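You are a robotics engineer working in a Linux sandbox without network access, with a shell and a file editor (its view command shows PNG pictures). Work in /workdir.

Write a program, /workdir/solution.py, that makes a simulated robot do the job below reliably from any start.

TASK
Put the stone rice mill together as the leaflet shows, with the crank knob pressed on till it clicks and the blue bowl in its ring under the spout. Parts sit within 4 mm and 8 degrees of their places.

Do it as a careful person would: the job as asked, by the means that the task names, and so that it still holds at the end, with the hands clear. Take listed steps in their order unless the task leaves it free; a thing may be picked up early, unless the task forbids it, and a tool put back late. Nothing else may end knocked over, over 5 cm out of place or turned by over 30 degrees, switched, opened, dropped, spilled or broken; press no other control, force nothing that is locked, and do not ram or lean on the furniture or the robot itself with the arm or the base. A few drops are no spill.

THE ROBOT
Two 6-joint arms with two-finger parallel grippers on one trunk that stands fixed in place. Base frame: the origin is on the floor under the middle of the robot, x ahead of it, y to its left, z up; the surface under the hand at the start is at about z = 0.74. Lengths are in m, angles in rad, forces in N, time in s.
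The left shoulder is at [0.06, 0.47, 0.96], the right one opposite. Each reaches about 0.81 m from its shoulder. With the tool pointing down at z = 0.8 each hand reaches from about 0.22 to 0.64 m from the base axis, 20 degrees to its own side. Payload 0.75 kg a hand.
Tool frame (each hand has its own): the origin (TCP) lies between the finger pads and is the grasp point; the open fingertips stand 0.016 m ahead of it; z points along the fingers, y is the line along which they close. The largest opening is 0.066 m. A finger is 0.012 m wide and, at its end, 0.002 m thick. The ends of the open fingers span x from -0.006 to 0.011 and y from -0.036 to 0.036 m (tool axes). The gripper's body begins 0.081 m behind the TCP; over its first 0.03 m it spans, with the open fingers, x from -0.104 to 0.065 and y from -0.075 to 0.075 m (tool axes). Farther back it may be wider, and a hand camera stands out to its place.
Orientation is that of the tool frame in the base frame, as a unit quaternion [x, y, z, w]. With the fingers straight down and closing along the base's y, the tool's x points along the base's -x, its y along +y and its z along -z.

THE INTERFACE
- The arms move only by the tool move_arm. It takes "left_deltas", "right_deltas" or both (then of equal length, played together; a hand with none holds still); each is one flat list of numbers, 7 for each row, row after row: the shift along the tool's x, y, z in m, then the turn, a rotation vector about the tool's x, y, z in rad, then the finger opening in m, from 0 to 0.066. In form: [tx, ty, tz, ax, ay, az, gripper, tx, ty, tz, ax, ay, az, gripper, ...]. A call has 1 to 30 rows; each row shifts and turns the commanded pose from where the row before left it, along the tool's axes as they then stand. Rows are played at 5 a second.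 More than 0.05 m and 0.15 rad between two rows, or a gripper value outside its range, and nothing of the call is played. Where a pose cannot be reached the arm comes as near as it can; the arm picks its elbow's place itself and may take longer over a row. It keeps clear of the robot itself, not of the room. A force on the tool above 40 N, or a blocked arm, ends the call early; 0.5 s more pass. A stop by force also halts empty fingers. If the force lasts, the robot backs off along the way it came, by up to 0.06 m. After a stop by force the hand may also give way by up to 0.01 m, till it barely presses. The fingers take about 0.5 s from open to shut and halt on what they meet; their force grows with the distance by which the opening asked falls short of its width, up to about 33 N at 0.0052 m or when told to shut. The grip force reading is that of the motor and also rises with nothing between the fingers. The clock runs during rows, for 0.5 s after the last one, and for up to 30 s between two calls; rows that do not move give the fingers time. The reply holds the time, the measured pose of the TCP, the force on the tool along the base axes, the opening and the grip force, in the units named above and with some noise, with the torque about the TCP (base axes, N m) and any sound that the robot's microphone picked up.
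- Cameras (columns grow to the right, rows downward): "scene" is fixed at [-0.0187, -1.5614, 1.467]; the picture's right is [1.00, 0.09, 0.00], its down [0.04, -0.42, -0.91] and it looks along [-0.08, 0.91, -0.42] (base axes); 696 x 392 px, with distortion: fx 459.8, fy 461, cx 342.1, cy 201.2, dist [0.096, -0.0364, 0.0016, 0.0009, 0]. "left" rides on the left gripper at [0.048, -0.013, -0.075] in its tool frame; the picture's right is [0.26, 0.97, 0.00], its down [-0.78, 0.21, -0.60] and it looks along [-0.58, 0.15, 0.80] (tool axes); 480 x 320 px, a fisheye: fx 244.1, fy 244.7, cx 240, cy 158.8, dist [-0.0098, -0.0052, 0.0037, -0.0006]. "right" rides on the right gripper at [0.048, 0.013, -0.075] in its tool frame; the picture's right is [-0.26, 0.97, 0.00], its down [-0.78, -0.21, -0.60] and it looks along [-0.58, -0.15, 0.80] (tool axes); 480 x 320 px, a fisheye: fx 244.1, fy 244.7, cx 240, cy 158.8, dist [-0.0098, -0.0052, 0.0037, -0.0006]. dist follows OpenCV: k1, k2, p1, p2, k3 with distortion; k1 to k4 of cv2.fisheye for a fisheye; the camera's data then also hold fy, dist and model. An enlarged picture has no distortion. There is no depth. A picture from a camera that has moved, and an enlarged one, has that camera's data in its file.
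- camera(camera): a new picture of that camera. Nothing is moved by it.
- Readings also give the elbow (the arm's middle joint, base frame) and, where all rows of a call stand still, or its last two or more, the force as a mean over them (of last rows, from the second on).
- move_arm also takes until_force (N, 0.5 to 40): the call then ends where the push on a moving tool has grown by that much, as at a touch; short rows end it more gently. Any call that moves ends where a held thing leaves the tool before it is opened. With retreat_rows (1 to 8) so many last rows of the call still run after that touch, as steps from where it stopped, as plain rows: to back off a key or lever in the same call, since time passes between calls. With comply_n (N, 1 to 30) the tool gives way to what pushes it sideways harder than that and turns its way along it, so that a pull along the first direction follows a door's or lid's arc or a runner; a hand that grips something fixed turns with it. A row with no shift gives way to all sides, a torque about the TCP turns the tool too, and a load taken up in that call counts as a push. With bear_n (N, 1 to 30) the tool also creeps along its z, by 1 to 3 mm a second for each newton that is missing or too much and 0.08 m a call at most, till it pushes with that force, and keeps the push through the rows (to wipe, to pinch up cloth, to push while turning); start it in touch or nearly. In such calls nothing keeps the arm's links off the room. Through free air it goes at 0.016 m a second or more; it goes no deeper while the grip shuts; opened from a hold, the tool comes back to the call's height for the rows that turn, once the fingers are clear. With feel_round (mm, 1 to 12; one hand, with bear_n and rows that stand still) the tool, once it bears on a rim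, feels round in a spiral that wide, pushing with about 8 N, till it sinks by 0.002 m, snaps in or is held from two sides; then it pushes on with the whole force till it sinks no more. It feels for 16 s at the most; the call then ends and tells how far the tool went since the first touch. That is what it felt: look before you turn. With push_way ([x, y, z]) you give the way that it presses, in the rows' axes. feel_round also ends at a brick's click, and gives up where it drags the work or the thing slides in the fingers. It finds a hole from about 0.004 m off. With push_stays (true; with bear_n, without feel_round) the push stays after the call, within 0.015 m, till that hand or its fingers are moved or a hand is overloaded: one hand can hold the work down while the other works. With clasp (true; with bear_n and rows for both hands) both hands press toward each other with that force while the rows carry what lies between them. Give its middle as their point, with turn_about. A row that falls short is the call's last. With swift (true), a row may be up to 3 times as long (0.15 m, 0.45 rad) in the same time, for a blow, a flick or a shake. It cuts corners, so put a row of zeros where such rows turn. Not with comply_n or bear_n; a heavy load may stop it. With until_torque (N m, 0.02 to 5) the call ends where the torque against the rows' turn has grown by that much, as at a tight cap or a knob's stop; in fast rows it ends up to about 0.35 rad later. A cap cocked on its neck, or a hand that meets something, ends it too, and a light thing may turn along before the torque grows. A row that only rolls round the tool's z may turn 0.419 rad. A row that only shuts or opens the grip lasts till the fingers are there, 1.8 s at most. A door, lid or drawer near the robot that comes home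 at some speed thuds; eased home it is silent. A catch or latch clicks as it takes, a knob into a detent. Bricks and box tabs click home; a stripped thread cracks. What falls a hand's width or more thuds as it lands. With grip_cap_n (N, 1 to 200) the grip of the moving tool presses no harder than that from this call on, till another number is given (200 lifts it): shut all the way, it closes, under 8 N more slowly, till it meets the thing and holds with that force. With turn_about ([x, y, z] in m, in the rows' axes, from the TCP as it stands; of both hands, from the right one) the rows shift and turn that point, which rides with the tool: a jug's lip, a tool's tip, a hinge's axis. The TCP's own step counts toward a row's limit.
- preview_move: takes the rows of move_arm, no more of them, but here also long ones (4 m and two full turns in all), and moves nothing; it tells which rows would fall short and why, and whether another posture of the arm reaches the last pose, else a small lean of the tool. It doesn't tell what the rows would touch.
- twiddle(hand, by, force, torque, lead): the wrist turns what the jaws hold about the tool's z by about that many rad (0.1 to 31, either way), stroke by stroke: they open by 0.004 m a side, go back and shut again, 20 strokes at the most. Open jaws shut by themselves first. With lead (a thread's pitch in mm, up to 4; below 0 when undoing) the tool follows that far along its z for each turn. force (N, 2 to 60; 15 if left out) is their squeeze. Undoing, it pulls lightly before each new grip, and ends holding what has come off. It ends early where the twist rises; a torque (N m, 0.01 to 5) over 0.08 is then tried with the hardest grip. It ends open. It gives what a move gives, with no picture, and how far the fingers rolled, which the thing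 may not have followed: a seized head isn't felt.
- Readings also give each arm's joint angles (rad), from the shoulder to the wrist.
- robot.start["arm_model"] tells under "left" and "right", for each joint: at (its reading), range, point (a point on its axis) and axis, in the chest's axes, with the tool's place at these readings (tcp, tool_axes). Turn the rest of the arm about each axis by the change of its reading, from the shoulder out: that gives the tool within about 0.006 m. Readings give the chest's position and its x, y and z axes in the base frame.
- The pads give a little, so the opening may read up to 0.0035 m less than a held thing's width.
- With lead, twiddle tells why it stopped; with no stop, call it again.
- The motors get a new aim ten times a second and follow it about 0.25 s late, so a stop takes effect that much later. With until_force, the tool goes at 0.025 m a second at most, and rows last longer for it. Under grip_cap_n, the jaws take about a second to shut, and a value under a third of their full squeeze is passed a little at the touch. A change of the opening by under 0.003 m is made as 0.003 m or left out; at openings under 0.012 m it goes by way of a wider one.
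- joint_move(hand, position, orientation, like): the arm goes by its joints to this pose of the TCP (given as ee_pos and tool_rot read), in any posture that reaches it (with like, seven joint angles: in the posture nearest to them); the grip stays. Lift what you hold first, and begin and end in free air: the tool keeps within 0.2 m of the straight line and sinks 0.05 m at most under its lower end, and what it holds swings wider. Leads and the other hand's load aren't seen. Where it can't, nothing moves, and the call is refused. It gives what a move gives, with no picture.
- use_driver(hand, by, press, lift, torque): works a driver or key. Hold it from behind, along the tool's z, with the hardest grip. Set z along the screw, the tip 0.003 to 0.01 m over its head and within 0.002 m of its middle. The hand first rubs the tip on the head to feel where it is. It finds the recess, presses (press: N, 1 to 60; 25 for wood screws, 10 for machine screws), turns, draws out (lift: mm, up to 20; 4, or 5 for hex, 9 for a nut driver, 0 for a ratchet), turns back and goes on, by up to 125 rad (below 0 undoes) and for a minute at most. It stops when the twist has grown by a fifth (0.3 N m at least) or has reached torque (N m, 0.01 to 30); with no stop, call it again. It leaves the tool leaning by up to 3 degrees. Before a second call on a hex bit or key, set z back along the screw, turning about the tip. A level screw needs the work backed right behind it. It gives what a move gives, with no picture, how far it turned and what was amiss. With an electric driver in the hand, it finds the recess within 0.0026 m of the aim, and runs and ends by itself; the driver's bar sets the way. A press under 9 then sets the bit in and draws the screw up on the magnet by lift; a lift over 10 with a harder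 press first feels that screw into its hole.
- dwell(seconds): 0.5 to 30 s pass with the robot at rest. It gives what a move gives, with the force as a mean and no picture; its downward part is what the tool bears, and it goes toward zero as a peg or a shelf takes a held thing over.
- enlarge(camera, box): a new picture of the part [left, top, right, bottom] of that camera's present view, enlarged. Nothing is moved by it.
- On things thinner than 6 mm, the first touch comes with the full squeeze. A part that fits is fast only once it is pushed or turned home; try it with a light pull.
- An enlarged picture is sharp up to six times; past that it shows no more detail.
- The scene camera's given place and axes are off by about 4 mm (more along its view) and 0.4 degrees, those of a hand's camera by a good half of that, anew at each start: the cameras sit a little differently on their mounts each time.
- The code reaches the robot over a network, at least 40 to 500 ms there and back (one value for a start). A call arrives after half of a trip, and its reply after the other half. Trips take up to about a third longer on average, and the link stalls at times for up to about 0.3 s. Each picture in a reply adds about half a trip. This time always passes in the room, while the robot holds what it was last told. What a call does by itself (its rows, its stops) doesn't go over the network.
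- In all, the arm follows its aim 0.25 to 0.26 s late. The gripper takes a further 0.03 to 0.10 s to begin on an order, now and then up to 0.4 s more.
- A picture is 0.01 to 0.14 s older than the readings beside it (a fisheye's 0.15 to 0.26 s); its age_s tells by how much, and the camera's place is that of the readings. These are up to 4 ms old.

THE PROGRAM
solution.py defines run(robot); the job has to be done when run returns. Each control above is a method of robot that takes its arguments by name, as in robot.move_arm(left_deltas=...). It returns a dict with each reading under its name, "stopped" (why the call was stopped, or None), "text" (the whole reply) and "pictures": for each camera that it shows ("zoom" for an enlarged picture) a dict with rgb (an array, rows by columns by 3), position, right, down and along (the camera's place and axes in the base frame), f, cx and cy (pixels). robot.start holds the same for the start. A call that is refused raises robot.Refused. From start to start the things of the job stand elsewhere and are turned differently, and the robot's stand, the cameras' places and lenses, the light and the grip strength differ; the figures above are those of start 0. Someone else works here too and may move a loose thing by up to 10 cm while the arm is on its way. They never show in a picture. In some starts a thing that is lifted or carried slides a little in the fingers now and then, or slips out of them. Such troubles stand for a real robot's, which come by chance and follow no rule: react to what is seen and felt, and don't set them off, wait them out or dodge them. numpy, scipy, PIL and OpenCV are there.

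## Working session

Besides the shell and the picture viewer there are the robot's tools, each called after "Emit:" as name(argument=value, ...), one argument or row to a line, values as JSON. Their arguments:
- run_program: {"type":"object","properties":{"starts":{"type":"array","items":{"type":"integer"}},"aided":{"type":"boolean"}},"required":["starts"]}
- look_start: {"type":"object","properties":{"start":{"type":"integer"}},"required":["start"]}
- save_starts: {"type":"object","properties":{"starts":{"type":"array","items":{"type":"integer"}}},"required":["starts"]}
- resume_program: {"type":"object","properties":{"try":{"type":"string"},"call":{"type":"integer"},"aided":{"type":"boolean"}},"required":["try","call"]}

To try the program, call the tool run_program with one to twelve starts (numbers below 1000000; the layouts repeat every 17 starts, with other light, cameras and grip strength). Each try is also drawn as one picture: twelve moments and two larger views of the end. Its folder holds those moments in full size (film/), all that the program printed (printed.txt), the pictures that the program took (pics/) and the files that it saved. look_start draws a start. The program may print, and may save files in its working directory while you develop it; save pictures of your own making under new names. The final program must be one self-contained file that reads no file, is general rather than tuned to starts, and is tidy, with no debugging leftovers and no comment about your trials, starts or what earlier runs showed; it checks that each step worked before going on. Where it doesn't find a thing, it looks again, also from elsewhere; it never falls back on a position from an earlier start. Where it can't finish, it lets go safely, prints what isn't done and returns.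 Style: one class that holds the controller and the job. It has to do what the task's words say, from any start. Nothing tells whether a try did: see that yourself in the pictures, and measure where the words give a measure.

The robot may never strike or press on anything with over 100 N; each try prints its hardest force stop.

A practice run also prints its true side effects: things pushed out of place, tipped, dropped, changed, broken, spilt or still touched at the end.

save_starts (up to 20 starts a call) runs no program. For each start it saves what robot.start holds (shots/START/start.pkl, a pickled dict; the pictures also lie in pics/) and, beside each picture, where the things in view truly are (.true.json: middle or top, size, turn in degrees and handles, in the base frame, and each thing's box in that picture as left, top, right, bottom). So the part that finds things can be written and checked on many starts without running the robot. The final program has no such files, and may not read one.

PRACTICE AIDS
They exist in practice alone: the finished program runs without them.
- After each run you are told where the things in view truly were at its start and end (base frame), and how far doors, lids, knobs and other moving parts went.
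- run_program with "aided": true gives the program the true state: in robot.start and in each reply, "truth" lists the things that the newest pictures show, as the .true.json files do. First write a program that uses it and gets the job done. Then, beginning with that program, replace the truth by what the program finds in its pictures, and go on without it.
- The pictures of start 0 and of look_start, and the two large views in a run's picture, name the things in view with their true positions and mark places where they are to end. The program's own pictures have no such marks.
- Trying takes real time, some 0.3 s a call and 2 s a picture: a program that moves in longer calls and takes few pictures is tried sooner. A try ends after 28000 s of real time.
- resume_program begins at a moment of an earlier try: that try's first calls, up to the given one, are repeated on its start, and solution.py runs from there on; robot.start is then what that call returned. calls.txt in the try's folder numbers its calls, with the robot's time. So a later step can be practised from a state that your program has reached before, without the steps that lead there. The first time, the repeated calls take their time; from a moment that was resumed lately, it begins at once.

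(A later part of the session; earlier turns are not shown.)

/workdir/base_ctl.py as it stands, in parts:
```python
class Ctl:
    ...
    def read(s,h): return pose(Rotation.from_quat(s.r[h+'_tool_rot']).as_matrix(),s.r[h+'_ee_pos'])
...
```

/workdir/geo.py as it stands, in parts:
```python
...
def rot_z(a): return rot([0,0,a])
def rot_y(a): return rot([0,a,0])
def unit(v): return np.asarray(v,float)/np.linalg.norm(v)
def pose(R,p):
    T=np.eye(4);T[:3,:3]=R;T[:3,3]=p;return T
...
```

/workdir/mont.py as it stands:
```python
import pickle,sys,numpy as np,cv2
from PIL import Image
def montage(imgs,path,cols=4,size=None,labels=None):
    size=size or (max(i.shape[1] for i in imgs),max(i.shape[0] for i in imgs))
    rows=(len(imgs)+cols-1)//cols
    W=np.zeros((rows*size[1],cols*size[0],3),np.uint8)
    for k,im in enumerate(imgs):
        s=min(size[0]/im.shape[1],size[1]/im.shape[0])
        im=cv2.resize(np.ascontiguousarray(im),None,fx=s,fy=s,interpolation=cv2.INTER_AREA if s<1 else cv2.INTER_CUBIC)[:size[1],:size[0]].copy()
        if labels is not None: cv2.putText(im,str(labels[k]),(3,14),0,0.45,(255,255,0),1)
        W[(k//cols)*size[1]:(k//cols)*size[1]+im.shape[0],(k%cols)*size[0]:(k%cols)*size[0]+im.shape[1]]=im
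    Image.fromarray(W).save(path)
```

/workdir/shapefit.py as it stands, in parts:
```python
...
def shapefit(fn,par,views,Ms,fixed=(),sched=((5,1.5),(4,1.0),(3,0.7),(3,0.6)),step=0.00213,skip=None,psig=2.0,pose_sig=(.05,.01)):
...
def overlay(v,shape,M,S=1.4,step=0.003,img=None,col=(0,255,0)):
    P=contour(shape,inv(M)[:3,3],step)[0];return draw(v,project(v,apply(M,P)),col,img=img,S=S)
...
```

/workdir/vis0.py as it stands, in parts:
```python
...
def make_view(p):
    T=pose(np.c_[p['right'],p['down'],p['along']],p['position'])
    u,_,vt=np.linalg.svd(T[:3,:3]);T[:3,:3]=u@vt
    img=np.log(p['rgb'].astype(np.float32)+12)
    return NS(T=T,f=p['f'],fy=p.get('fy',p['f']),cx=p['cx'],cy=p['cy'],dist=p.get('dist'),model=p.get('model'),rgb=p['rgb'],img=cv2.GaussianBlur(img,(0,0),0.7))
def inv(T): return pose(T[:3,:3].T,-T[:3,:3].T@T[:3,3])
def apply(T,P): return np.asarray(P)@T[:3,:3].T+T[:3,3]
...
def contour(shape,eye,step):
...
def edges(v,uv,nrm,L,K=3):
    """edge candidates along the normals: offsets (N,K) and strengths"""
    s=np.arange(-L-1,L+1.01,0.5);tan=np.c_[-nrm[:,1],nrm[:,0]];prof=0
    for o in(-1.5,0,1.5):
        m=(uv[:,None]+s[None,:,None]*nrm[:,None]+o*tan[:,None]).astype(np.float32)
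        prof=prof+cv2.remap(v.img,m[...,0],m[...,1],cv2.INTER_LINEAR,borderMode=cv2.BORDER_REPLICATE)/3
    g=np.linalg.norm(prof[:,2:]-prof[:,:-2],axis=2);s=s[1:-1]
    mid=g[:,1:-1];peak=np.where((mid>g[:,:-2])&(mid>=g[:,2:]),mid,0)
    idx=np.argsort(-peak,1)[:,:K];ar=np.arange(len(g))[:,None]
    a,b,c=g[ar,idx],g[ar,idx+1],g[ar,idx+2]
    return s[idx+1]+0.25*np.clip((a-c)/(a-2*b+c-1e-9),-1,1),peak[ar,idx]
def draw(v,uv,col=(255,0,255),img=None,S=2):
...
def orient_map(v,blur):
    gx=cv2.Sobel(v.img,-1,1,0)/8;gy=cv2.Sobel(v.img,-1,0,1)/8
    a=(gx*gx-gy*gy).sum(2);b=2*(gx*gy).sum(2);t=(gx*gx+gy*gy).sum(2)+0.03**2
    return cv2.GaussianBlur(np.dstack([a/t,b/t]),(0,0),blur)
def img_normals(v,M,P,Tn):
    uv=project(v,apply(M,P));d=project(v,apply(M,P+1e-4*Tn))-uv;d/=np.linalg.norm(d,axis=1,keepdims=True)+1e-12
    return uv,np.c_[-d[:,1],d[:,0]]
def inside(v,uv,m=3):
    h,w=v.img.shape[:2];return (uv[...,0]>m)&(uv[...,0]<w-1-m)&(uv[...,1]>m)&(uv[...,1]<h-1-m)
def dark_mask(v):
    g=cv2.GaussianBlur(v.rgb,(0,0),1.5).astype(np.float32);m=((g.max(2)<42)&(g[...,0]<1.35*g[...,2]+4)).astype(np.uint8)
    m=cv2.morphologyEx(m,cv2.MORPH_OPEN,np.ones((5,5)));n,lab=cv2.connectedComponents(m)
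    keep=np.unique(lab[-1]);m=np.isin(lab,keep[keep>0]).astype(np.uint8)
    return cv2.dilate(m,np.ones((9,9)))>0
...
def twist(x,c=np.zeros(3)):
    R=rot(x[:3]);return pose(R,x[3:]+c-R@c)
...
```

```bash
cd /workdir; python3 -c "
from mont import *
L=pickle.load(open('runs/006_start0/log.pkl','rb'))
idx=[i for i,p in enumerate(L) if p['tag']!='fingers']
montage([np.clip(L[i]['rgb']*1.4,0,255).astype(np.uint8) for i in idx],'/tmp/a.png',9,(210,210),[str(i)+' '+L[i]['tag'] for i in idx])
np.set_printoptions(precision=1,suppress=True,linewidth=170)
R=pickle.load(open('runs/006_start0/fric.pkl','rb'))
for t,q,m,f in R: print(t,'%.0f'%((q-R[0][1])[0]*1e3),((m-q)*1e3)[[0,1,3,4,5,6]],f)
"
```

```text
232.5 0 [ 1.  -2.1 -2.3 -5.5  9.7  2.3] [-7.7, -4.9, -0.2]
233.4 4 [ 2.1 -0.4 -5.3 -6.3 10.1  2. ] [-7.5, -4.6, -0.3]
234.3 8 [-1.3 -3.4 -9.3  6.5  5.9 -7.2] [-2.4, -0.8, 1.8]
235.2 12 [  1.5  -3.8 -12.8  -3.1   4.2  -0.6] [0.5, 0.0, 3.8]
236.2 16 [ -2.4  -5.3 -11.2   3.8   4.6  -3.3] [1.2, 0.5, 2.6]
237.1 20 [  0.4  -5.9 -12.8  -0.4   8.    2.2] [1.4, 0.8, 3.9]
238.0 24 [  2.6  -3.9 -12.2  -6.1   7.5   6.6] [-2.3, -1.6, 2.1]
238.9 28 [ 0.6 -5.7 -9.9  0.2  5.4  3.4] [-0.4, -1.4, 2.6]
239.8 32 [  2.9  -5.3 -10.9  -5.    7.6   7. ] [-1.2, -0.2, 2.4]
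240.8 36 [  0.7  -2.5 -12.5  -6.4  12.6   4.5] [-3.6, -1.8, 2.1]
241.7 40 [  2.   -3.  -14.9  -7.9  10.4   6.8] [2.2, 1.0, 3.7]
242.6 44 [ -1.9  -1.9 -15.7  -0.    8.2   0.1] [2.0, 0.6, 2.7]
243.5 40 [  3.6   2.6 -10.3   3.9  10.3   3.5] [2.9, 3.1, 1.6]
244.4 36 [ 1.9  5.7 -5.6  4.3  6.4 -5.3] [3.8, 3.0, 2.2]
245.3 32 [ 7.2 10.1 -1.9 -1.5  9.8  5.8] [-2.7, -2.0, -4.3]
246.3 28 [ 4.4 13.5  3.   1.4  8.6  3.5] [-1.7, -0.7, -4.3]
247.2 24 [ 3.2 18.   4.5  1.1 10.1  2.3] [-0.6, -0.5, -5.8]
248.1 20 [ 4.2 22.3 -1.6 -2.2 15.3  5.4] [-0.2, 0.1, -6.1]
249.0 16 [ 2.1 22.7  1.   5.2 14.5 -1.2] [0.4, 1.3, -5.6]
249.9 12 [ 6.1 19.4 -0.3 -0.4  9.6  4.8] [6.1, 3.0, -4.4]
250.8 8 [ 7.8 21.5  3.6 -4.7 11.   8.9] [2.0, 0.8, -5.0]
251.8 4 [ 5.2 19.2  3.1  3.7  7.6  0.5] [2.4, 1.9, -5.3]
252.7 0 [ 6.4 21.4  0.3  0.9 11.5  3.3] [-0.3, 1.1, -5.7]
253.6 -4 [ 4.7 24.2 -4.1  2.5 15.7  2.6] [0.5, 0.4, -7.1]
254.5 -8 [ 8.4 21.4  0.8 -5.2  9.1  5.4] [3.9, 2.2, -4.4]
255.4 -12 [ 1.8 21.2  3.   5.4 10.7 -1.7] [2.7, 1.4, -5.5]
256.4 -16 [ 5.7 20.7  5.4 -1.9  8.1  3.7] [2.2, 1.6, -4.8]
257.3 -20 [ 2.7 22.7 -2.4  4.1 16.1 -0.9] [4.8, 2.8, -4.8]
258.2 -24 [ 2.1 23.7 -3.   7.3 14.1 -8.9] [5.4, 3.2, -3.6]
259.2 -28 [ 2.5 25.1 -4.9  1.2 19.8  1.6] [2.6, 1.9, -4.5]
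260.1 -32 [ 2.7 21.6 -0.7  4.1  6.5  2.3] [6.3, 4.7, -2.8]
261.0 -36 [ 2.5 25.7 -1.7  5.5 12.1  1.1] [0.5, 0.8, -5.7]
261.9 -32 [-1.2 19.4 -4.1  0.9  6.5 -2.9] [5.8, 2.9, -2.9]
262.9 -28 [-0.4 15.8 -9.4  1.9  6.3 -2.4] [7.1, 4.6, -0.9]
263.8 -24 [ 0.5 11.8 -9.3 -5.4  4.1  3. ] [9.1, 4.3, -0.2]
265.1 -20 [-1.5  6.6 -3.7  1.8  0.1 -0.4] [4.8, 2.3, -1.1]
266.0 -16 [ 1.5  3.2 -7.8 -3.9 -0.7  4.2] [3.7, 1.9, 0.9]
267.0 -12 [ 2.2 -0.3 -4.3 -5.3  0.7  6.6] [2.5, 0.5, 3.6]
267.9 -8 [-0.2 -4.9 -6.5 -3.4 -1.5  0.8] [2.3, 1.1, 3.4]
268.9 -4 [-1.9 -5.6 -8.4  1.5 -0.3 -0.9] [0.6, 0.0, 2.9]
269.8 -4 [-1.8 -4.8 -8.7  2.1  1.2 -1.2] [0.8, 1.0, 2.8]
270.7 -4 [-2.  -5.4 -6.9  2.3 -0.2 -1.5] [0.6, -0.9, 3.6]
271.6 -4 [-1.9 -4.5 -7.9  2.6  2.4 -0.9] [0.5, -0.3, 2.7]
272.6 -4 [-1.9 -5.  -6.5  2.6  1.4 -0.9] [0.1, 0.9, 2.3]
273.8 46 [-0.3 -6.8 -9.3  1.2  5.9  0.2] [1.4, 1.6, 3.6]
274.7 46 [ 0.5 -6.6 -6.9 -3.2  6.3  1.5] [1.2, 0.5, 2.2]
275.6 46 [ 0.5 -6.8 -5.4 -3.1  5.1  1.5] [1.6, 1.0, 3.5]
276.6 46 [ 0.4 -5.9 -6.6 -2.4  7.2  0.9] [1.4, 0.4, 2.9]
277.4 46 [ 0.4 -5.5 -7.2 -2.4  7.4  1.1] [0.8, 0.6, 2.7]
278.4 46 [ 0.5 -5.9 -5.9 -2.4  6.5  1. ] [1.9, 1.2, 3.1]
279.3 46 [ 0.6 -5.8 -5.2 -2.4  5.7  1.1] [0.7, -0.2, 2.3]
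280.4 -4 [ 2.  17.9  8.7  2.4 11.7 -0.2] [1.6, 0.2, -5.5]
281.3 -4 [ 1.2 16.7  8.3  4.5  9.1 -2.3] [0.9, -0.1, -5.8]
282.2 -4 [ 1.2 16.9  6.6  4.4 10.6 -2.2] [0.7, 0.1, -5.2]
283.1 -4 [ 2.4 16.5  6.  -0.4  9.4  3.3] [0.9, 1.8, -5.8]
284.1 -4 [ 2.4 15.8  6.6 -1.   7.7  3.6] [0.9, 0.2, -4.1]
285.0 -4 [ 1.9 16.1  3.9 -0.8 10.   3.1] [1.6, 1.1, -3.3]
285.9 -4 [ 2.1 15.5  4.1 -1.6  8.6  3.7] [2.0, 1.0, -3.9]
```

View /tmp/a.png

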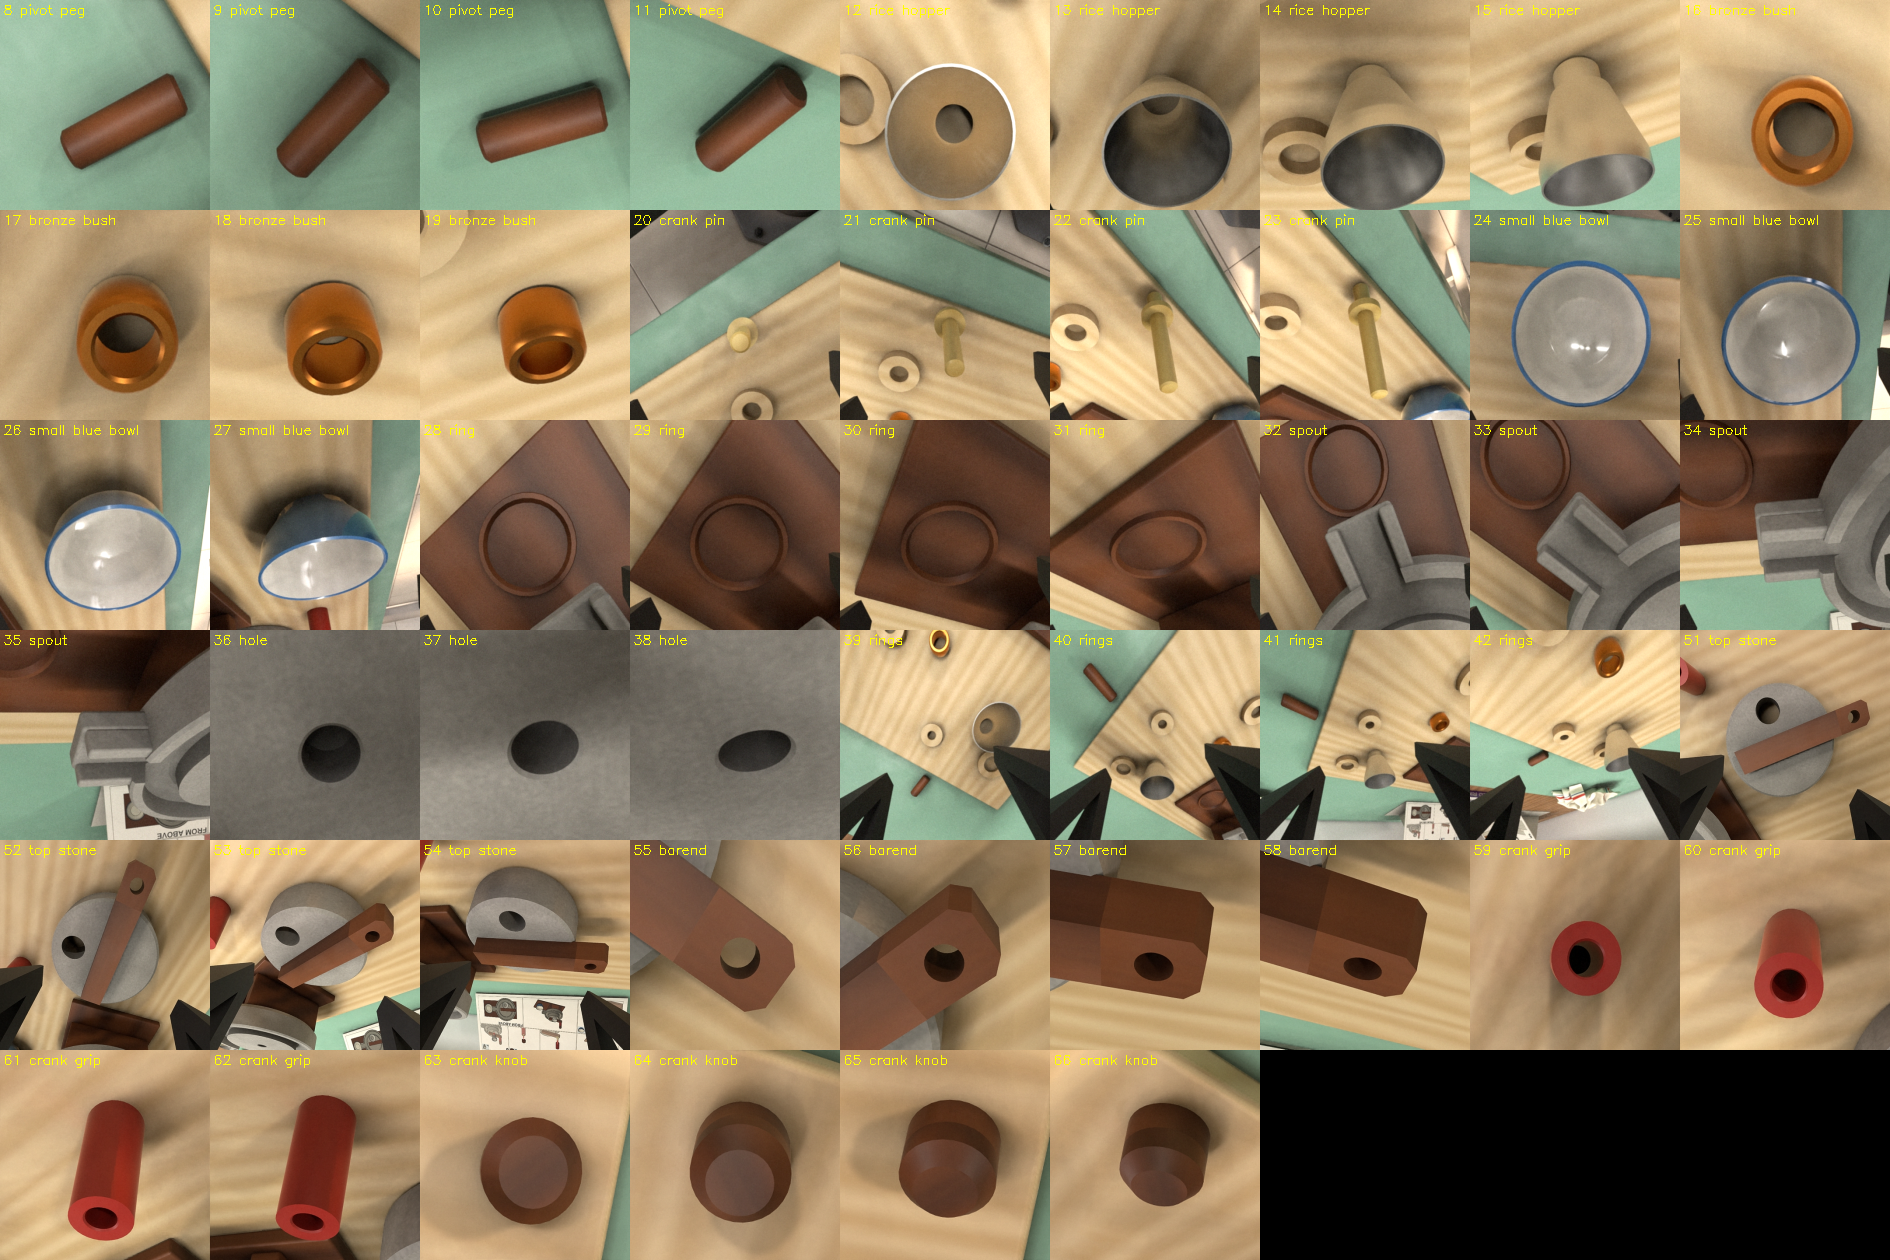

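```bash
cd /workdir; python3 - <<'E'
import re
s=open('vis0.py').read()
s=s.replace("img=np.log(p['rgb'].astype(np.float32)+12)","img=p['rgb'].astype(np.float32)+12")
s=s.replace("img=cv2.GaussianBlur(img,(0,0),0.7))","img=np.log(cv2.GaussianBlur(img,(0,0),0.7)),lin=cv2.GaussianBlur(img,(0,0),0.7))")
s=s.replace("cv2.remap(v.img,","cv2.remap(v.lin,")
s=s.replace("return s[idx+1]+0.25*np.clip((a-c)/(a-2*b+c-1e-9),-1,1),peak[ar,idx]","return s[idx+1]+0.25*np.clip((a-c)/(a-2*b+c-1e-9),-1,1),peak[ar,idx]/prof[ar,idx+2].mean(2)")
open('vis0.py','w').write(s)
E
cat > t6.py <<'E'
from shapefit import *
from mont import *
import sys
L=pickle.load(open('runs/006_start0/log.pkl','rb'))
def R(*pts): return ('rev',np.zeros(3),np.array(pts)*1e-3)
Z=lambda x,y,z=0.752:pose(np.eye(3),[x,y,z])
a=np.radians(-7)
specs={
'pivot peg':(lambda p:[R((0,0),(p['r0'],0),(p['R'],p['c0']),(p['R'],p['H']-p['c1']),(p['r1'],p['H']),(0,p['H']))],dict(R=8,H=46,r0=6.5,c0=2,r1=6.5,c1=2),('H',),pose(rot_z(a)@rot_y(np.pi/2),[0.476-0.023*np.cos(a),-0.524-0.023*np.sin(a),0.748])),
'bronze bush':(lambda p:[R((p['ri'],0),(p['r0'],0),(p['R'],p['c0']),(p['R'],p['H']-p['c1']),(p['r1'],p['H']),(p['r2'],p['H']),(p['ri'],p['H']-p['c2']))],dict(R=12.5,H=18,ri=8.5,r0=11.5,c0=1,r1=11.3,c1=1.5,r2=9.5,c2=1),('H',),Z(0.401,-0.327)),
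'crank pin':(lambda p:[R((0,0),(p['r0'],0),(p['rs'],p['c0']),(p['rs'],p['z1']),(p['R'],p['z1']),(p['R'],p['z2']),(p['r'],p['z2']),(p['r'],p['H']-p['c1']),(p['r1'],p['H']),(0,p['H']))],dict(r0=4.8,rs=6,c0=1.5,z1=18,R=12,z2=23,r=6,H=91,c1=2,r1=4.5),('H',),Z(0.274,-0.318)),
'crank grip':(lambda p:[R((p['ri'],0),(p['R'],0),(p['R'],p['H']),(p['ri'],p['H']))],dict(R=13,H=55,ri=6.6),('H',),Z(0.323,0.091)),
'crank knob':(lambda p:[R((0,0),(p['R'],0),(p['R'],p['z1']),(p['r1'],p['H']),(0,p['H']))],dict(R=13.5,z1=15,r1=9,H=21),('H',),Z(0.311,0.319)),
'rice hopper':(lambda p:[R((p['ri'],0),(p['rs'],0),(p['rs'],p['z1']),(p['r1'],p['z1']),(p['r2'],p['z2']),(p['R'],p['H']),(p['Ri'],p['H']),(p['ri'],p['z1']+3))],dict(ri=10,rs=12.5,z1=14,r1=17,r2=28,z2=56,R=29,H=66,Ri=27.8),('H',),Z(0.516,-0.376)),
'small blue bowl':(lambda p:[R((0,0),(p['r0'],0),(p['r1'],8),(p['r2'],18),(p['r3'],30),(p['R'],p['H']-1),(p['Ri'],p['H']),(39,28),(32,15),(20,6),(0,5))],dict(r0=23,r1=30,r2=38,r3=43,R=45,H=43,Ri=42.5),('H',),Z(0.304,-0.102)),
}
ims=[]
for name,(fn,par,fixed,W) in specs.items():
    P=[p for p in L if p['tag']==name];V=[make_view(p) for p in P];Ms=[]
    for v,p in zip(V,P):
        v.mask=np.zeros((480,480),bool);M=p['Ci']@W;sh=fn(par)
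        Pp,Tn,N,I=contour(sh,inv(M)[:3,3],0.001);O=orient_map(v,2.5);uv,n=img_normals(v,M,Pp,Tn);code=np.c_[n[:,0]**2-n[:,1]**2,2*n[:,0]*n[:,1]]
        g=np.arange(-50,51,2);D=np.stack(np.meshgrid(g,g),-1).reshape(-1,2);U=np.clip(uv+D[:,None],0,479).round().astype(int)
        d=D[(O[U[...,1],U[...,0]]*code).sum((1,2)).argmax()];z=apply(M,Pp)[:,2].mean();M[:2,3]+=d*z/v.f;Ms.append(M)
    print(name,end=': ')
    par,Ms=shapefit(fn,par,V,Ms,fixed,((14,5),(10,3),(6,2),(4,1.2),(4,1)),step=0.00071,psig=0.7,pose_sig=(.004,.0012))
    print('   dist ratio',[round(np.linalg.norm(M[:3,3])/np.linalg.norm((p['Ci']@W)[:3,3]),3) for M,p in zip(Ms,P)])
    k=3 if name!='pivot peg' else 2
    ims.append(overlay(V[k],fn(par),Ms[k],1,0.0015))
montage(ims,'/tmp/a.png',4)
E
time python3 t6.py
```

```text
pivot peg: fit 0.372 R=8.49(0.02) r0=6.37(0.04) c0=2.27(0.04) r1=5.64(0.54) c1=0.48(0.10)
   dist ratio [np.float64(1.005), np.float64(1.035), np.float64(1.031), np.float64(1.027)]
bronze bush: fit 0.84 R=13.08(0.03) ri=8.40(0.02) r0=12.03(0.70) c0=0.18(0.05) r1=11.86(0.03) c1=2.26(0.03) r2=9.41(0.02) c2=1.09(0.02)
   dist ratio [np.float64(1.012), np.float64(1.013), np.float64(1.016), np.float64(1.013)]
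crank pin: fit 0.88 r0=4.11(0.33) rs=5.50(0.05) c0=1.18(0.28) z1=21.61(0.21) R=11.80(0.04) z2=26.54(0.19) r=5.86(0.02) c1=1.86(0.67) r1=5.92(0.03)
   dist ratio [np.float64(0.997), np.float64(1.001), np.float64(1.004), np.float64(1.002)]
crank grip: fit 0.884 R=13.34(0.02) ri=6.53(0.02)
   dist ratio [np.float64(1.007), np.float64(1.005), np.float64(1.005), np.float64(1.001)]
crank knob: fit 0.895 R=13.45(0.02) z1=15.95(0.02) r1=8.96(0.02)
   dist ratio [np.float64(1.015), np.float64(1.012), np.float64(1.011), np.float64(1.002)]
rice hopper: fit 0.864 ri=11.48(0.02) rs=12.78(0.04) z1=15.08(0.10) r1=17.08(0.04) r2=28.70(0.04) z2=54.07(0.09) R=28.04(0.04) Ri=28.05(0.04)
   dist ratio [np.float64(1.006), np.float64(1.004), np.float64(1.007), np.float64(1.011)]
small blue bowl: fit 0.57 r0=24.68(0.14) r1=30.13(0.08) r2=36.68(0.06) r3=40.34(0.05) R=42.76(0.06) Ri=42.92(0.26)
   dist ratio [np.float64(0.999), np.float64(0.976), np.float64(0.962), np.float64(0.991)]
real	0m8.310s
user	0m8.044s
sys	0m0.391s
```

View /tmp/a.png

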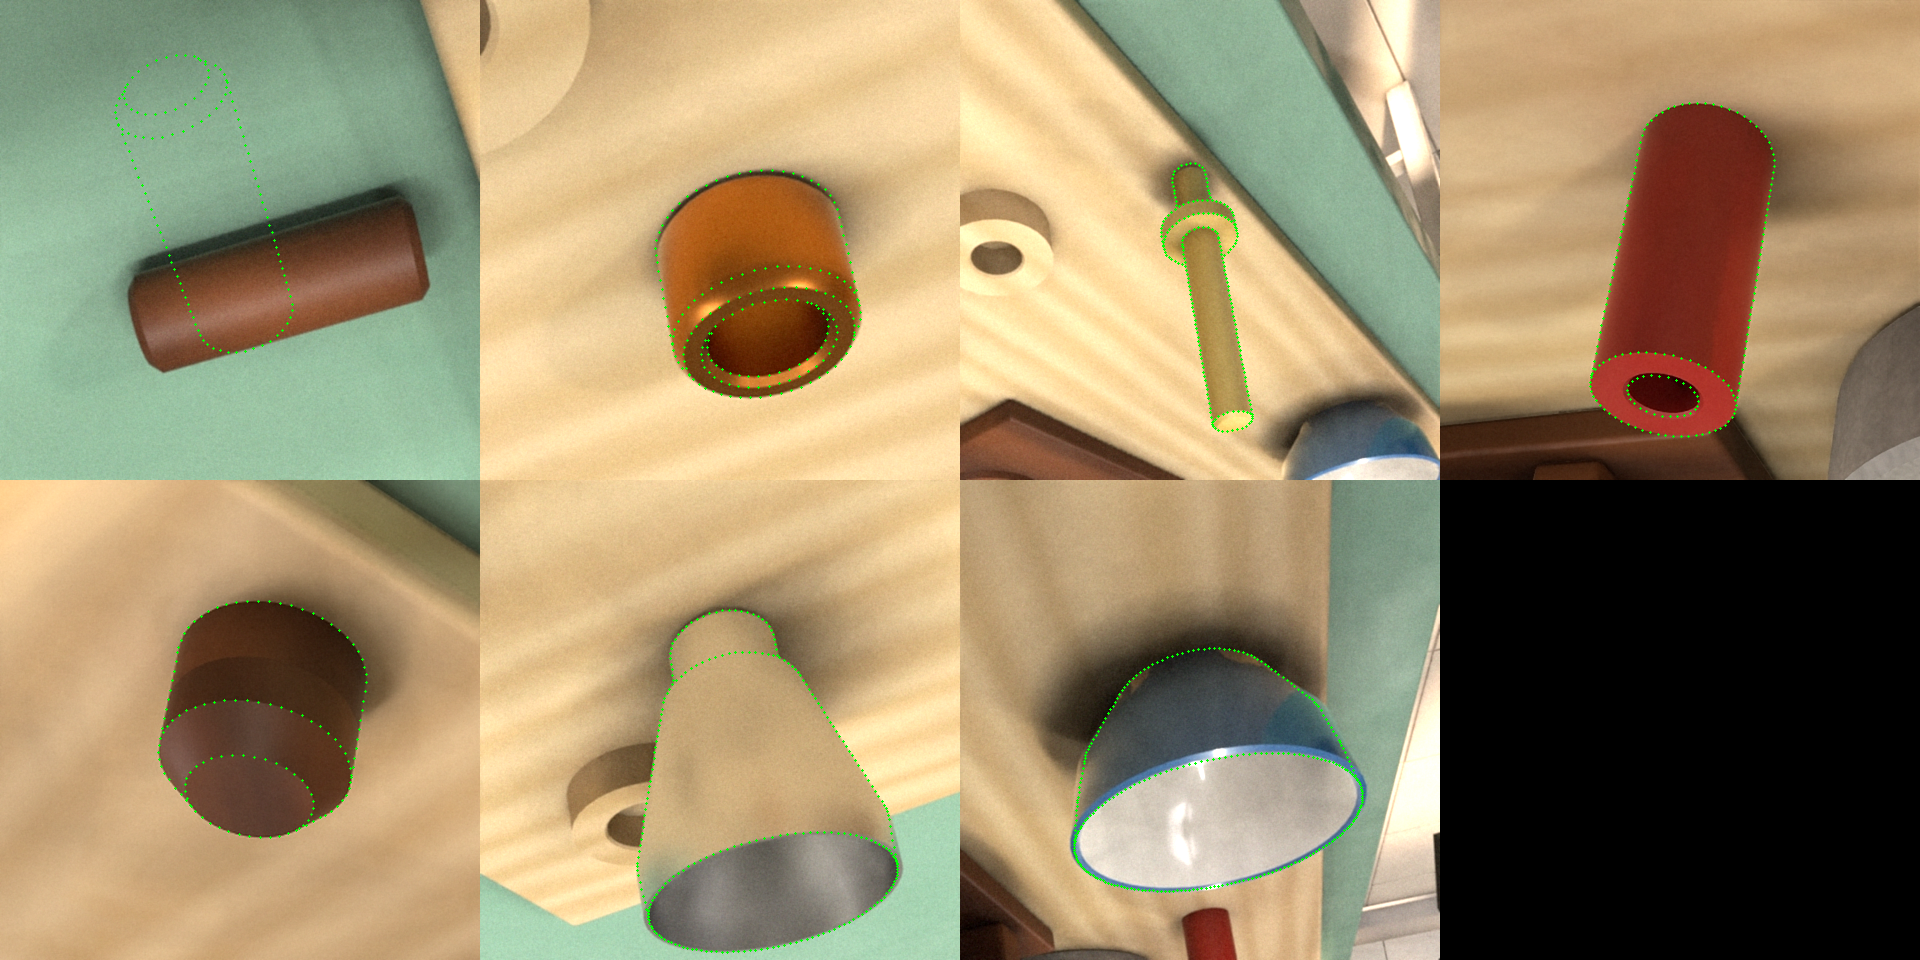

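```bash
cd /workdir; cat > t7.py <<'E'
exec(open('t6.py').read().split('specs={')[0])
a=np.radians(-97)
def stone(p):
    g=lambda k:p[k]*1e-3
    return [R((0,0),(p['R'],0),(p['R2'],p['zc']),(p['Rc'],p['H']),(0,p['H'])),('box',(g('x0'),-g('w'),g('H')),(g('x1'),g('w'),g('Hb'))),
      ('rev',np.array([g('fx'),g('fy'),0]),np.array([(p['rf'],p['H']-.1),(p['rf']+.1,p['H']-.1),(p['rf']+.1,p['H']+.1),(p['rf'],p['H']+.1)])*1e-3),
      ('rev',np.array([g('xh'),0,0]),np.array([(p['rh'],p['Hb']-.1),(p['rh']+.1,p['Hb']-.1),(p['rh']+.1,p['Hb']+.1),(p['rh'],p['Hb']+.1)])*1e-3)]
par0,_=pickle.load(open('/tmp/mill.pkl','rb'));par0.update(r1=29,r2=33,zg=15.5,zp=12,xr=168.5,R2=100,Rc=98.5,zc=110,zr=112,ws=21,wi=13,s0=84,s1=94,s2=106,xs=137,xs2=137)
B=pose(rot_z(np.radians(-88.7)),[0.4805,-0.0393,0.752]);sy=np.radians(87)
S=pose(rot_z(sy),np.array([0.43,0.173,0.752])-rot_z(sy)@[0.0175,0,0])
specs={
('pivot peg',):(lambda p:[R((0,0),(p['r0'],0),(p['R'],p['c0']),(p['R'],p['H']-p['c1']),(p['r1'],p['H']),(0,p['H']))],dict(R=8,H=46,r0=6.5,c0=2,r1=6.5,c1=2),('H',),pose(rot_z(a)@rot_y(np.pi/2),[0.476-0.023*np.cos(a),-0.524-0.023*np.sin(a),0.748])),
('hole',):(lambda p:[R((0,90),(64,90),(64,112),(p['r2'],112),(p['r'],112-p['c']),(p['r'],p['zb']),(0,p['zb']))],dict(r2=9.3,r=8.2,c=1,zb=91),(),B),
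('top stone','barend'):(stone,dict(R=64,R2=63,zc=36,Rc=60,H=38,x0=-50,x1=99,w=11.5,Hb=60,fx=0,fy=38,rf=13.5,xh=85,rh=6.3),('Hb','R'),S),
('ring','spout'):(mill_shape,par0,[k for k in par0 if k not in 'r1 r2 zg xr ws wi s0 s1 s2 xs xs2 Rc zc zr Ri'.split()],B),
}
ims=[]
for name,(fn,par,fixed,W) in specs.items():
    P=[p for p in L if p['tag'] in name];V=[make_view(p) for p in P];Ms=[];step=0.00071 if len(name)==1 else 0.00113
    for v,p in zip(V,P):
        v.mask=dark_mask(v) if 'top stone'==p['tag'] else np.zeros((480,480),bool);M=p['Ci']@W;sh=fn(par)
        Pp,Tn,N,I=contour(sh,inv(M)[:3,3],0.001);O=orient_map(v,2.5);uv,n=img_normals(v,M,Pp,Tn);k=inside(v,uv);uv=uv[k];n=n[k];code=np.c_[n[:,0]**2-n[:,1]**2,2*n[:,0]*n[:,1]]
        g=np.arange(-30,31,2);D=np.stack(np.meshgrid(g,g),-1).reshape(-1,2);U=np.clip(uv+D[:,None],0,479).round().astype(int)
        d=D[(O[U[...,1],U[...,0]]*code).sum((1,2)).argmax()];z=apply(M,Pp[k])[:,2].mean();M[:2,3]+=d*z/v.f;Ms.append(M)
    print(name,end=': ')
    par,Ms=shapefit(fn,par,V,Ms,fixed,((14,5),(10,3),(6,2),(4,1.2),(4,1)),step=step,psig=0.5,pose_sig=(.004,.0008))
    for k in {'pivot peg':[2],'hole':[0],'top stone':[0,2,5],'ring':[1,5,7]}[name[0]]:
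        ims.append(overlay(V[k],fn(par),Ms[k],1,0.0015))
montage(ims,'/tmp/a.png',4)
montage([np.clip(L[i]['rgb']*2.2,0,255).astype(np.uint8) for i in (0,2,4,6,1,3,5,7)],'/tmp/b.png',4)
E
time python3 t7.py
```

```text
('pivot peg',): fit 0.896 R=7.96(0.01) r0=6.35(0.03) c0=1.59(0.02) r1=6.20(0.10) c1=1.58(0.04)
('hole',): fit 0.922 r2=8.18(0.03) r=8.19(0.03) c=0.01(0.02) zb=89.77(0.50)
('top stone', 'barend'): fit 0.803 R2=64.07(0.05) zc=36.01(0.43) Rc=64.25(0.03) H=37.64(0.03) x0=-50.53(0.08) x1=99.21(0.04) w=13.08(0.01) fx=-1.65(0.05) fy=38.26(0.04) rf=12.97(0.02) xh=83.14(0.04) rh=6.36(0.01)
('ring', 'spout'): fit 0.799 zc=109.84(0.37) Rc=100.20(0.03) zr=111.61(0.03) Ri=90.91(0.02) r1=29.71(0.01) r2=32.79(0.01) zg=15.34(0.04) xr=169.05(0.02) ws=21.83(0.02) wi=13.23(0.02) s0=84.09(0.05) s1=94.80(0.05) s2=107.67(0.04) xs=137.17(0.03) xs2=134.87(0.03)
real	0m13.070s
user	0m12.677s
sys	0m0.552s
```

View /tmp/a.png

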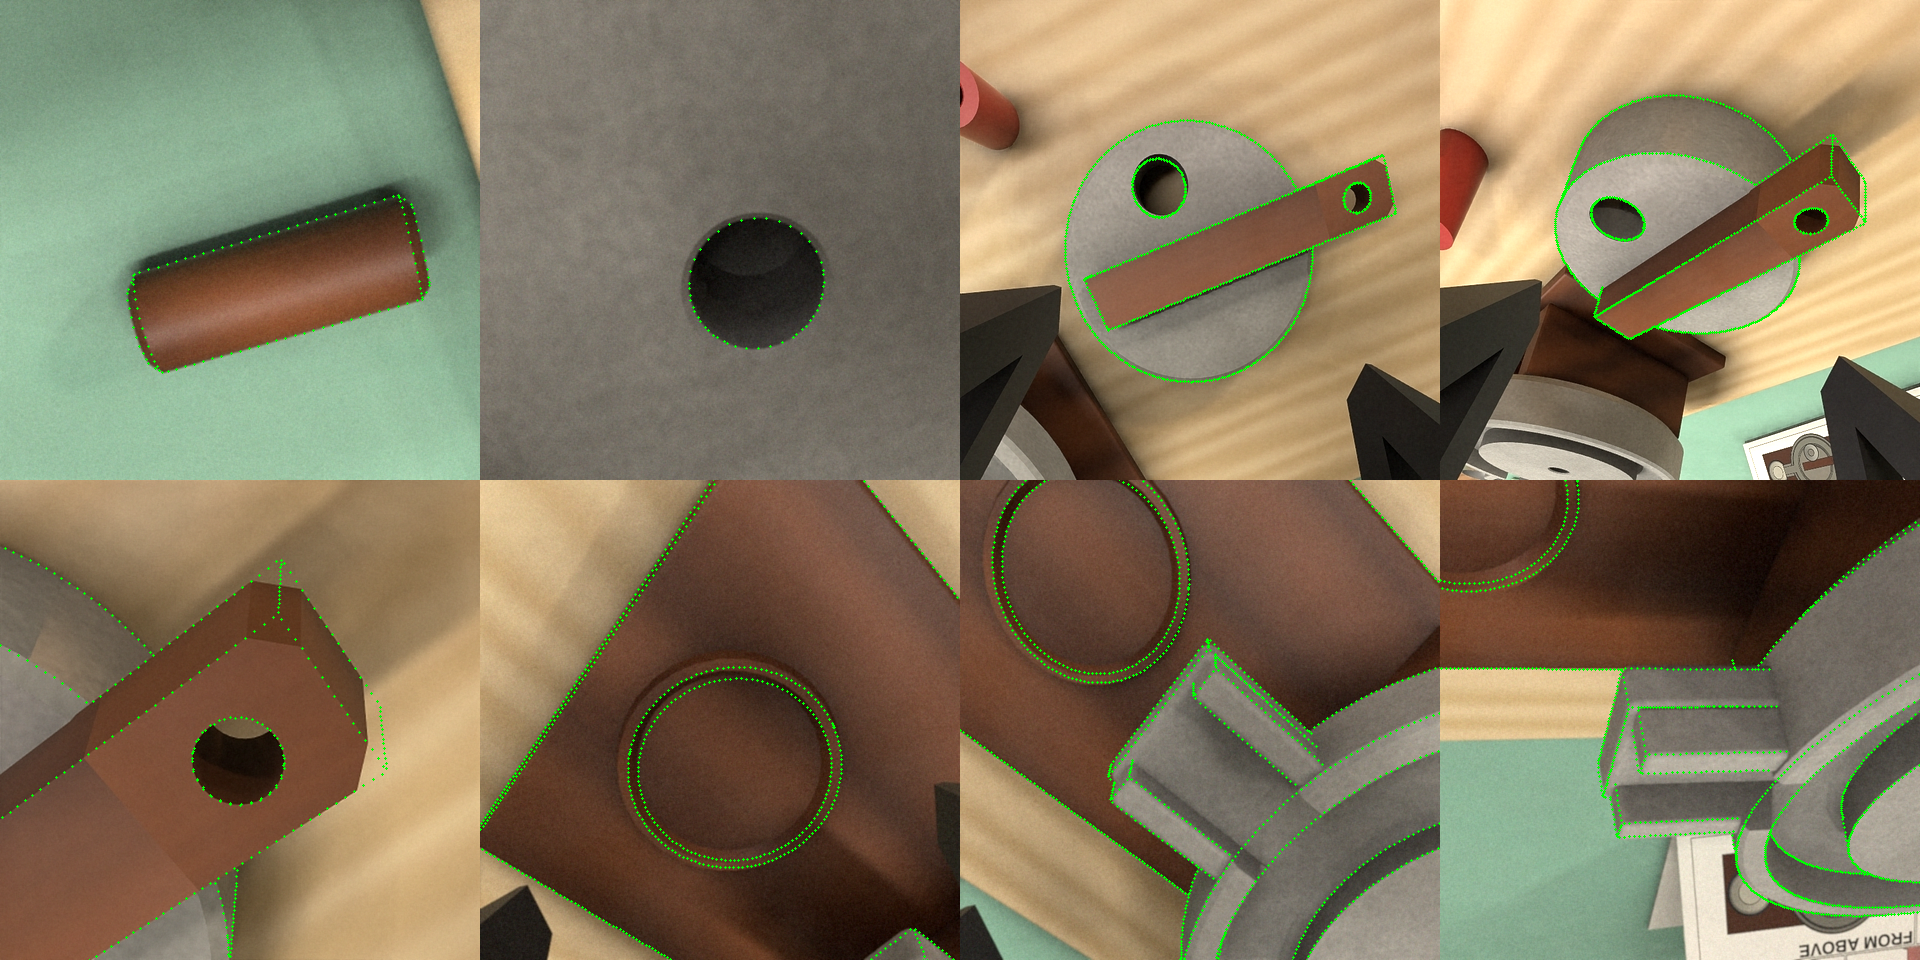

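View /tmp/b.png

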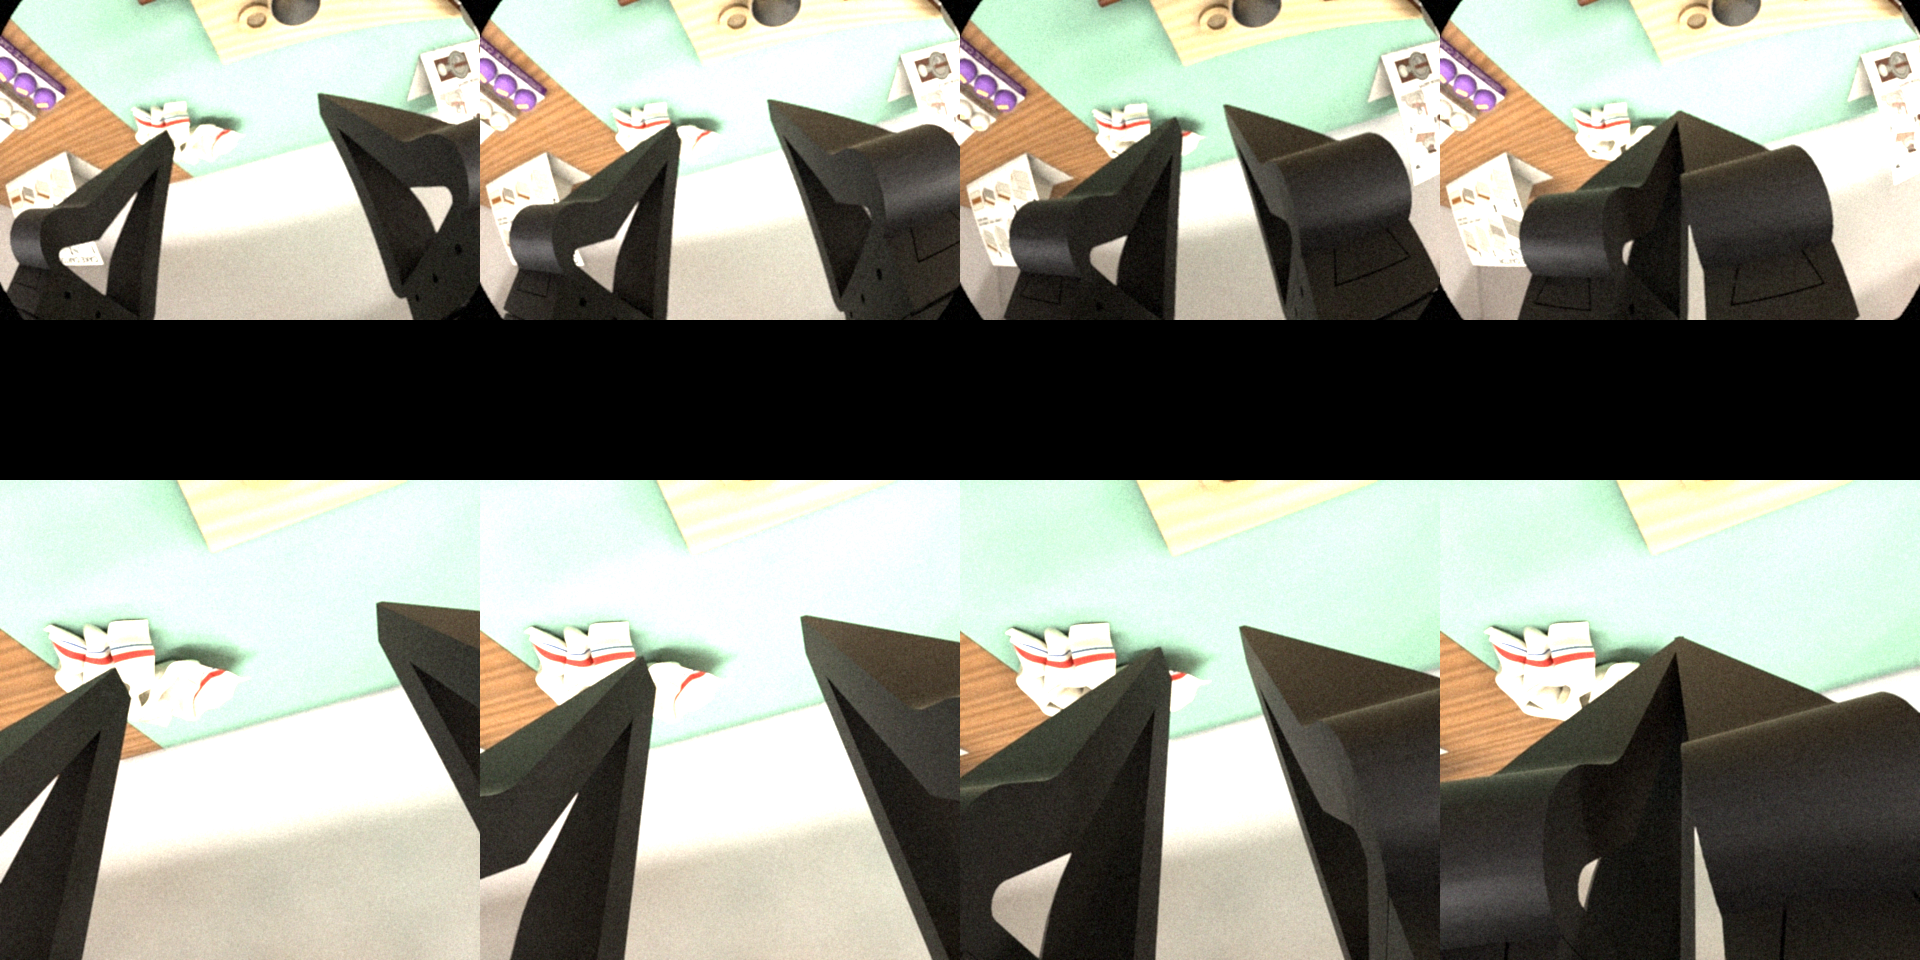

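```bash
cd /workdir
cat > t8.py <<'E'
from shapefit import *
import pickle
np.set_printoptions(precision=1,suppress=True,linewidth=170)
L=pickle.load(open('runs/006_start0/log.pkl','rb'))
def ray(i,u,w):
    p=L[i];v=make_view(p);S=p['state'];Tr=pose(Rotation.from_quat(S['right_tool_rot']).as_matrix(),S['right_ee_pos'])
    C=inv(Tr)@v.T@twist(np.r_[np.radians([-0.02,-0.23,-0.11]),np.array([-0.84,-1.29,-2.6])*1e-3])
    d=np.array([(u-v.cx)/v.f,(w-v.cy)/v.fy,1])
    if v.model:
        t=np.hypot(*d[:2]);d=np.r_[d[:2]/t*np.sin(t),np.cos(t)]
    return C[:3,3],unit(C[:3,:3]@d),S['right_gripper_width']
def tri(side,obs):
    A=np.zeros((3,3));b=np.zeros(3);R=[]
    for i,u,w in obs:
        o,d,g=ray(i,u,w);o=o-[0,side*g/2,0];M=np.eye(3)-np.outer(d,d);A+=M;b+=M@o;R.append((M,o))
    x=np.linalg.solve(A,b);return x*1e3,np.array([np.linalg.norm(M@(x-o))*1e3 for M,o in R])
print(ray(1,0,0)[0]*1e3,[L[i]['state']['right_gripper_width'] for i in(1,3,5,7)])
print('R tip near',tri(1,[(1,377,123),(3,323,137),(5,281,147),(7,239,158)]))
print('R tip far',tri(1,[(1,380,160),(3,326,172)]))
print('L tip near',tri(-1,[(1,117,188),(3,163,177),(5,200,168),(7,239,158)]))
print('L tip far',tri(-1,[(1,131,219),(3,175,208),(5,210,198)]))
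def plane(i,u,w,side):
    o,d,g=ray(i,u,w);return (o+d*(side*g/2-o[1])/d[1])*1e3
print('L far edge',plane(1,131,219,-1),plane(1,82,480,-1),plane(3,143,480,-1),plane(0,155,320,-1))
print('R far edge',plane(1,380,160,1),plane(1,480,335,1),plane(3,455,480,1),plane(0,395,295,1))
print('L inner apex',tri(-1,[(1,100,252),(3,152,240),(5,195,230),(7,237,173+45)]))
print('L strut bend',tri(-1,[(3,45,316),(5,100,298),(7,172,280)]))
print('R strut bend',tri(1,[(3,435,228),(5,340,246),(7,243,265)]))
print('R knuckle top', tri(1,[(2,455,124),(4,415,133),(6,352,145)]))
print('L knuckle top', tri(-1,[(0,22,210),(2,48,205),(4,68,200),(6,102,197)]))
E
python3 t8.py
```

```text
[ 49.7  12.6 -75.5] [0.066, 0.04, 0.02, 0.0]
R tip near (array([ 8.7,  1.1, 13.9]), array([0.3, 0.2, 0.3, 0.3]))
R tip far (array([ 0.6,  0.5, 11.7]), array([0., 0.]))
L tip near (array([ 6.8,  0.3, 17.4]), array([0.1, 0.2, 0. , 0.1]))
L tip far (array([-2.9, -0.1, 17.4]), array([0.4, 0.2, 0.5]))
L far edge [ -3.2 -33.   17.2] [-15.9 -33.  -44.8] [-12.4 -20.  -47.5] [-18.4 -33.  -56.1]
R far edge [ 1.7 33.   9.8] [ -0.7  33.  -39.3] [ 11.4  20.  -61. ] [ -4.9  33.  -61.1]
L inner apex (array([ 1.6, -1.2, -2.2]), array([0.4, 0.2, 0.2, 0.5]))
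L strut bend (array([ 15.1,  -6.8, -35. ]), array([0.9, 0.6, 0.6]))
R strut bend (array([ 22.1,   5.4, -42.3]), array([0.2, 0.4, 0.2]))
R knuckle top (array([ 28.8,  23.1, -49.2]), array([0.4, 0.6, 0.3]))
L knuckle top (array([ 27.1, -21.5, -46.5]), array([0.2, 0.6, 0.6, 0.4]))
```

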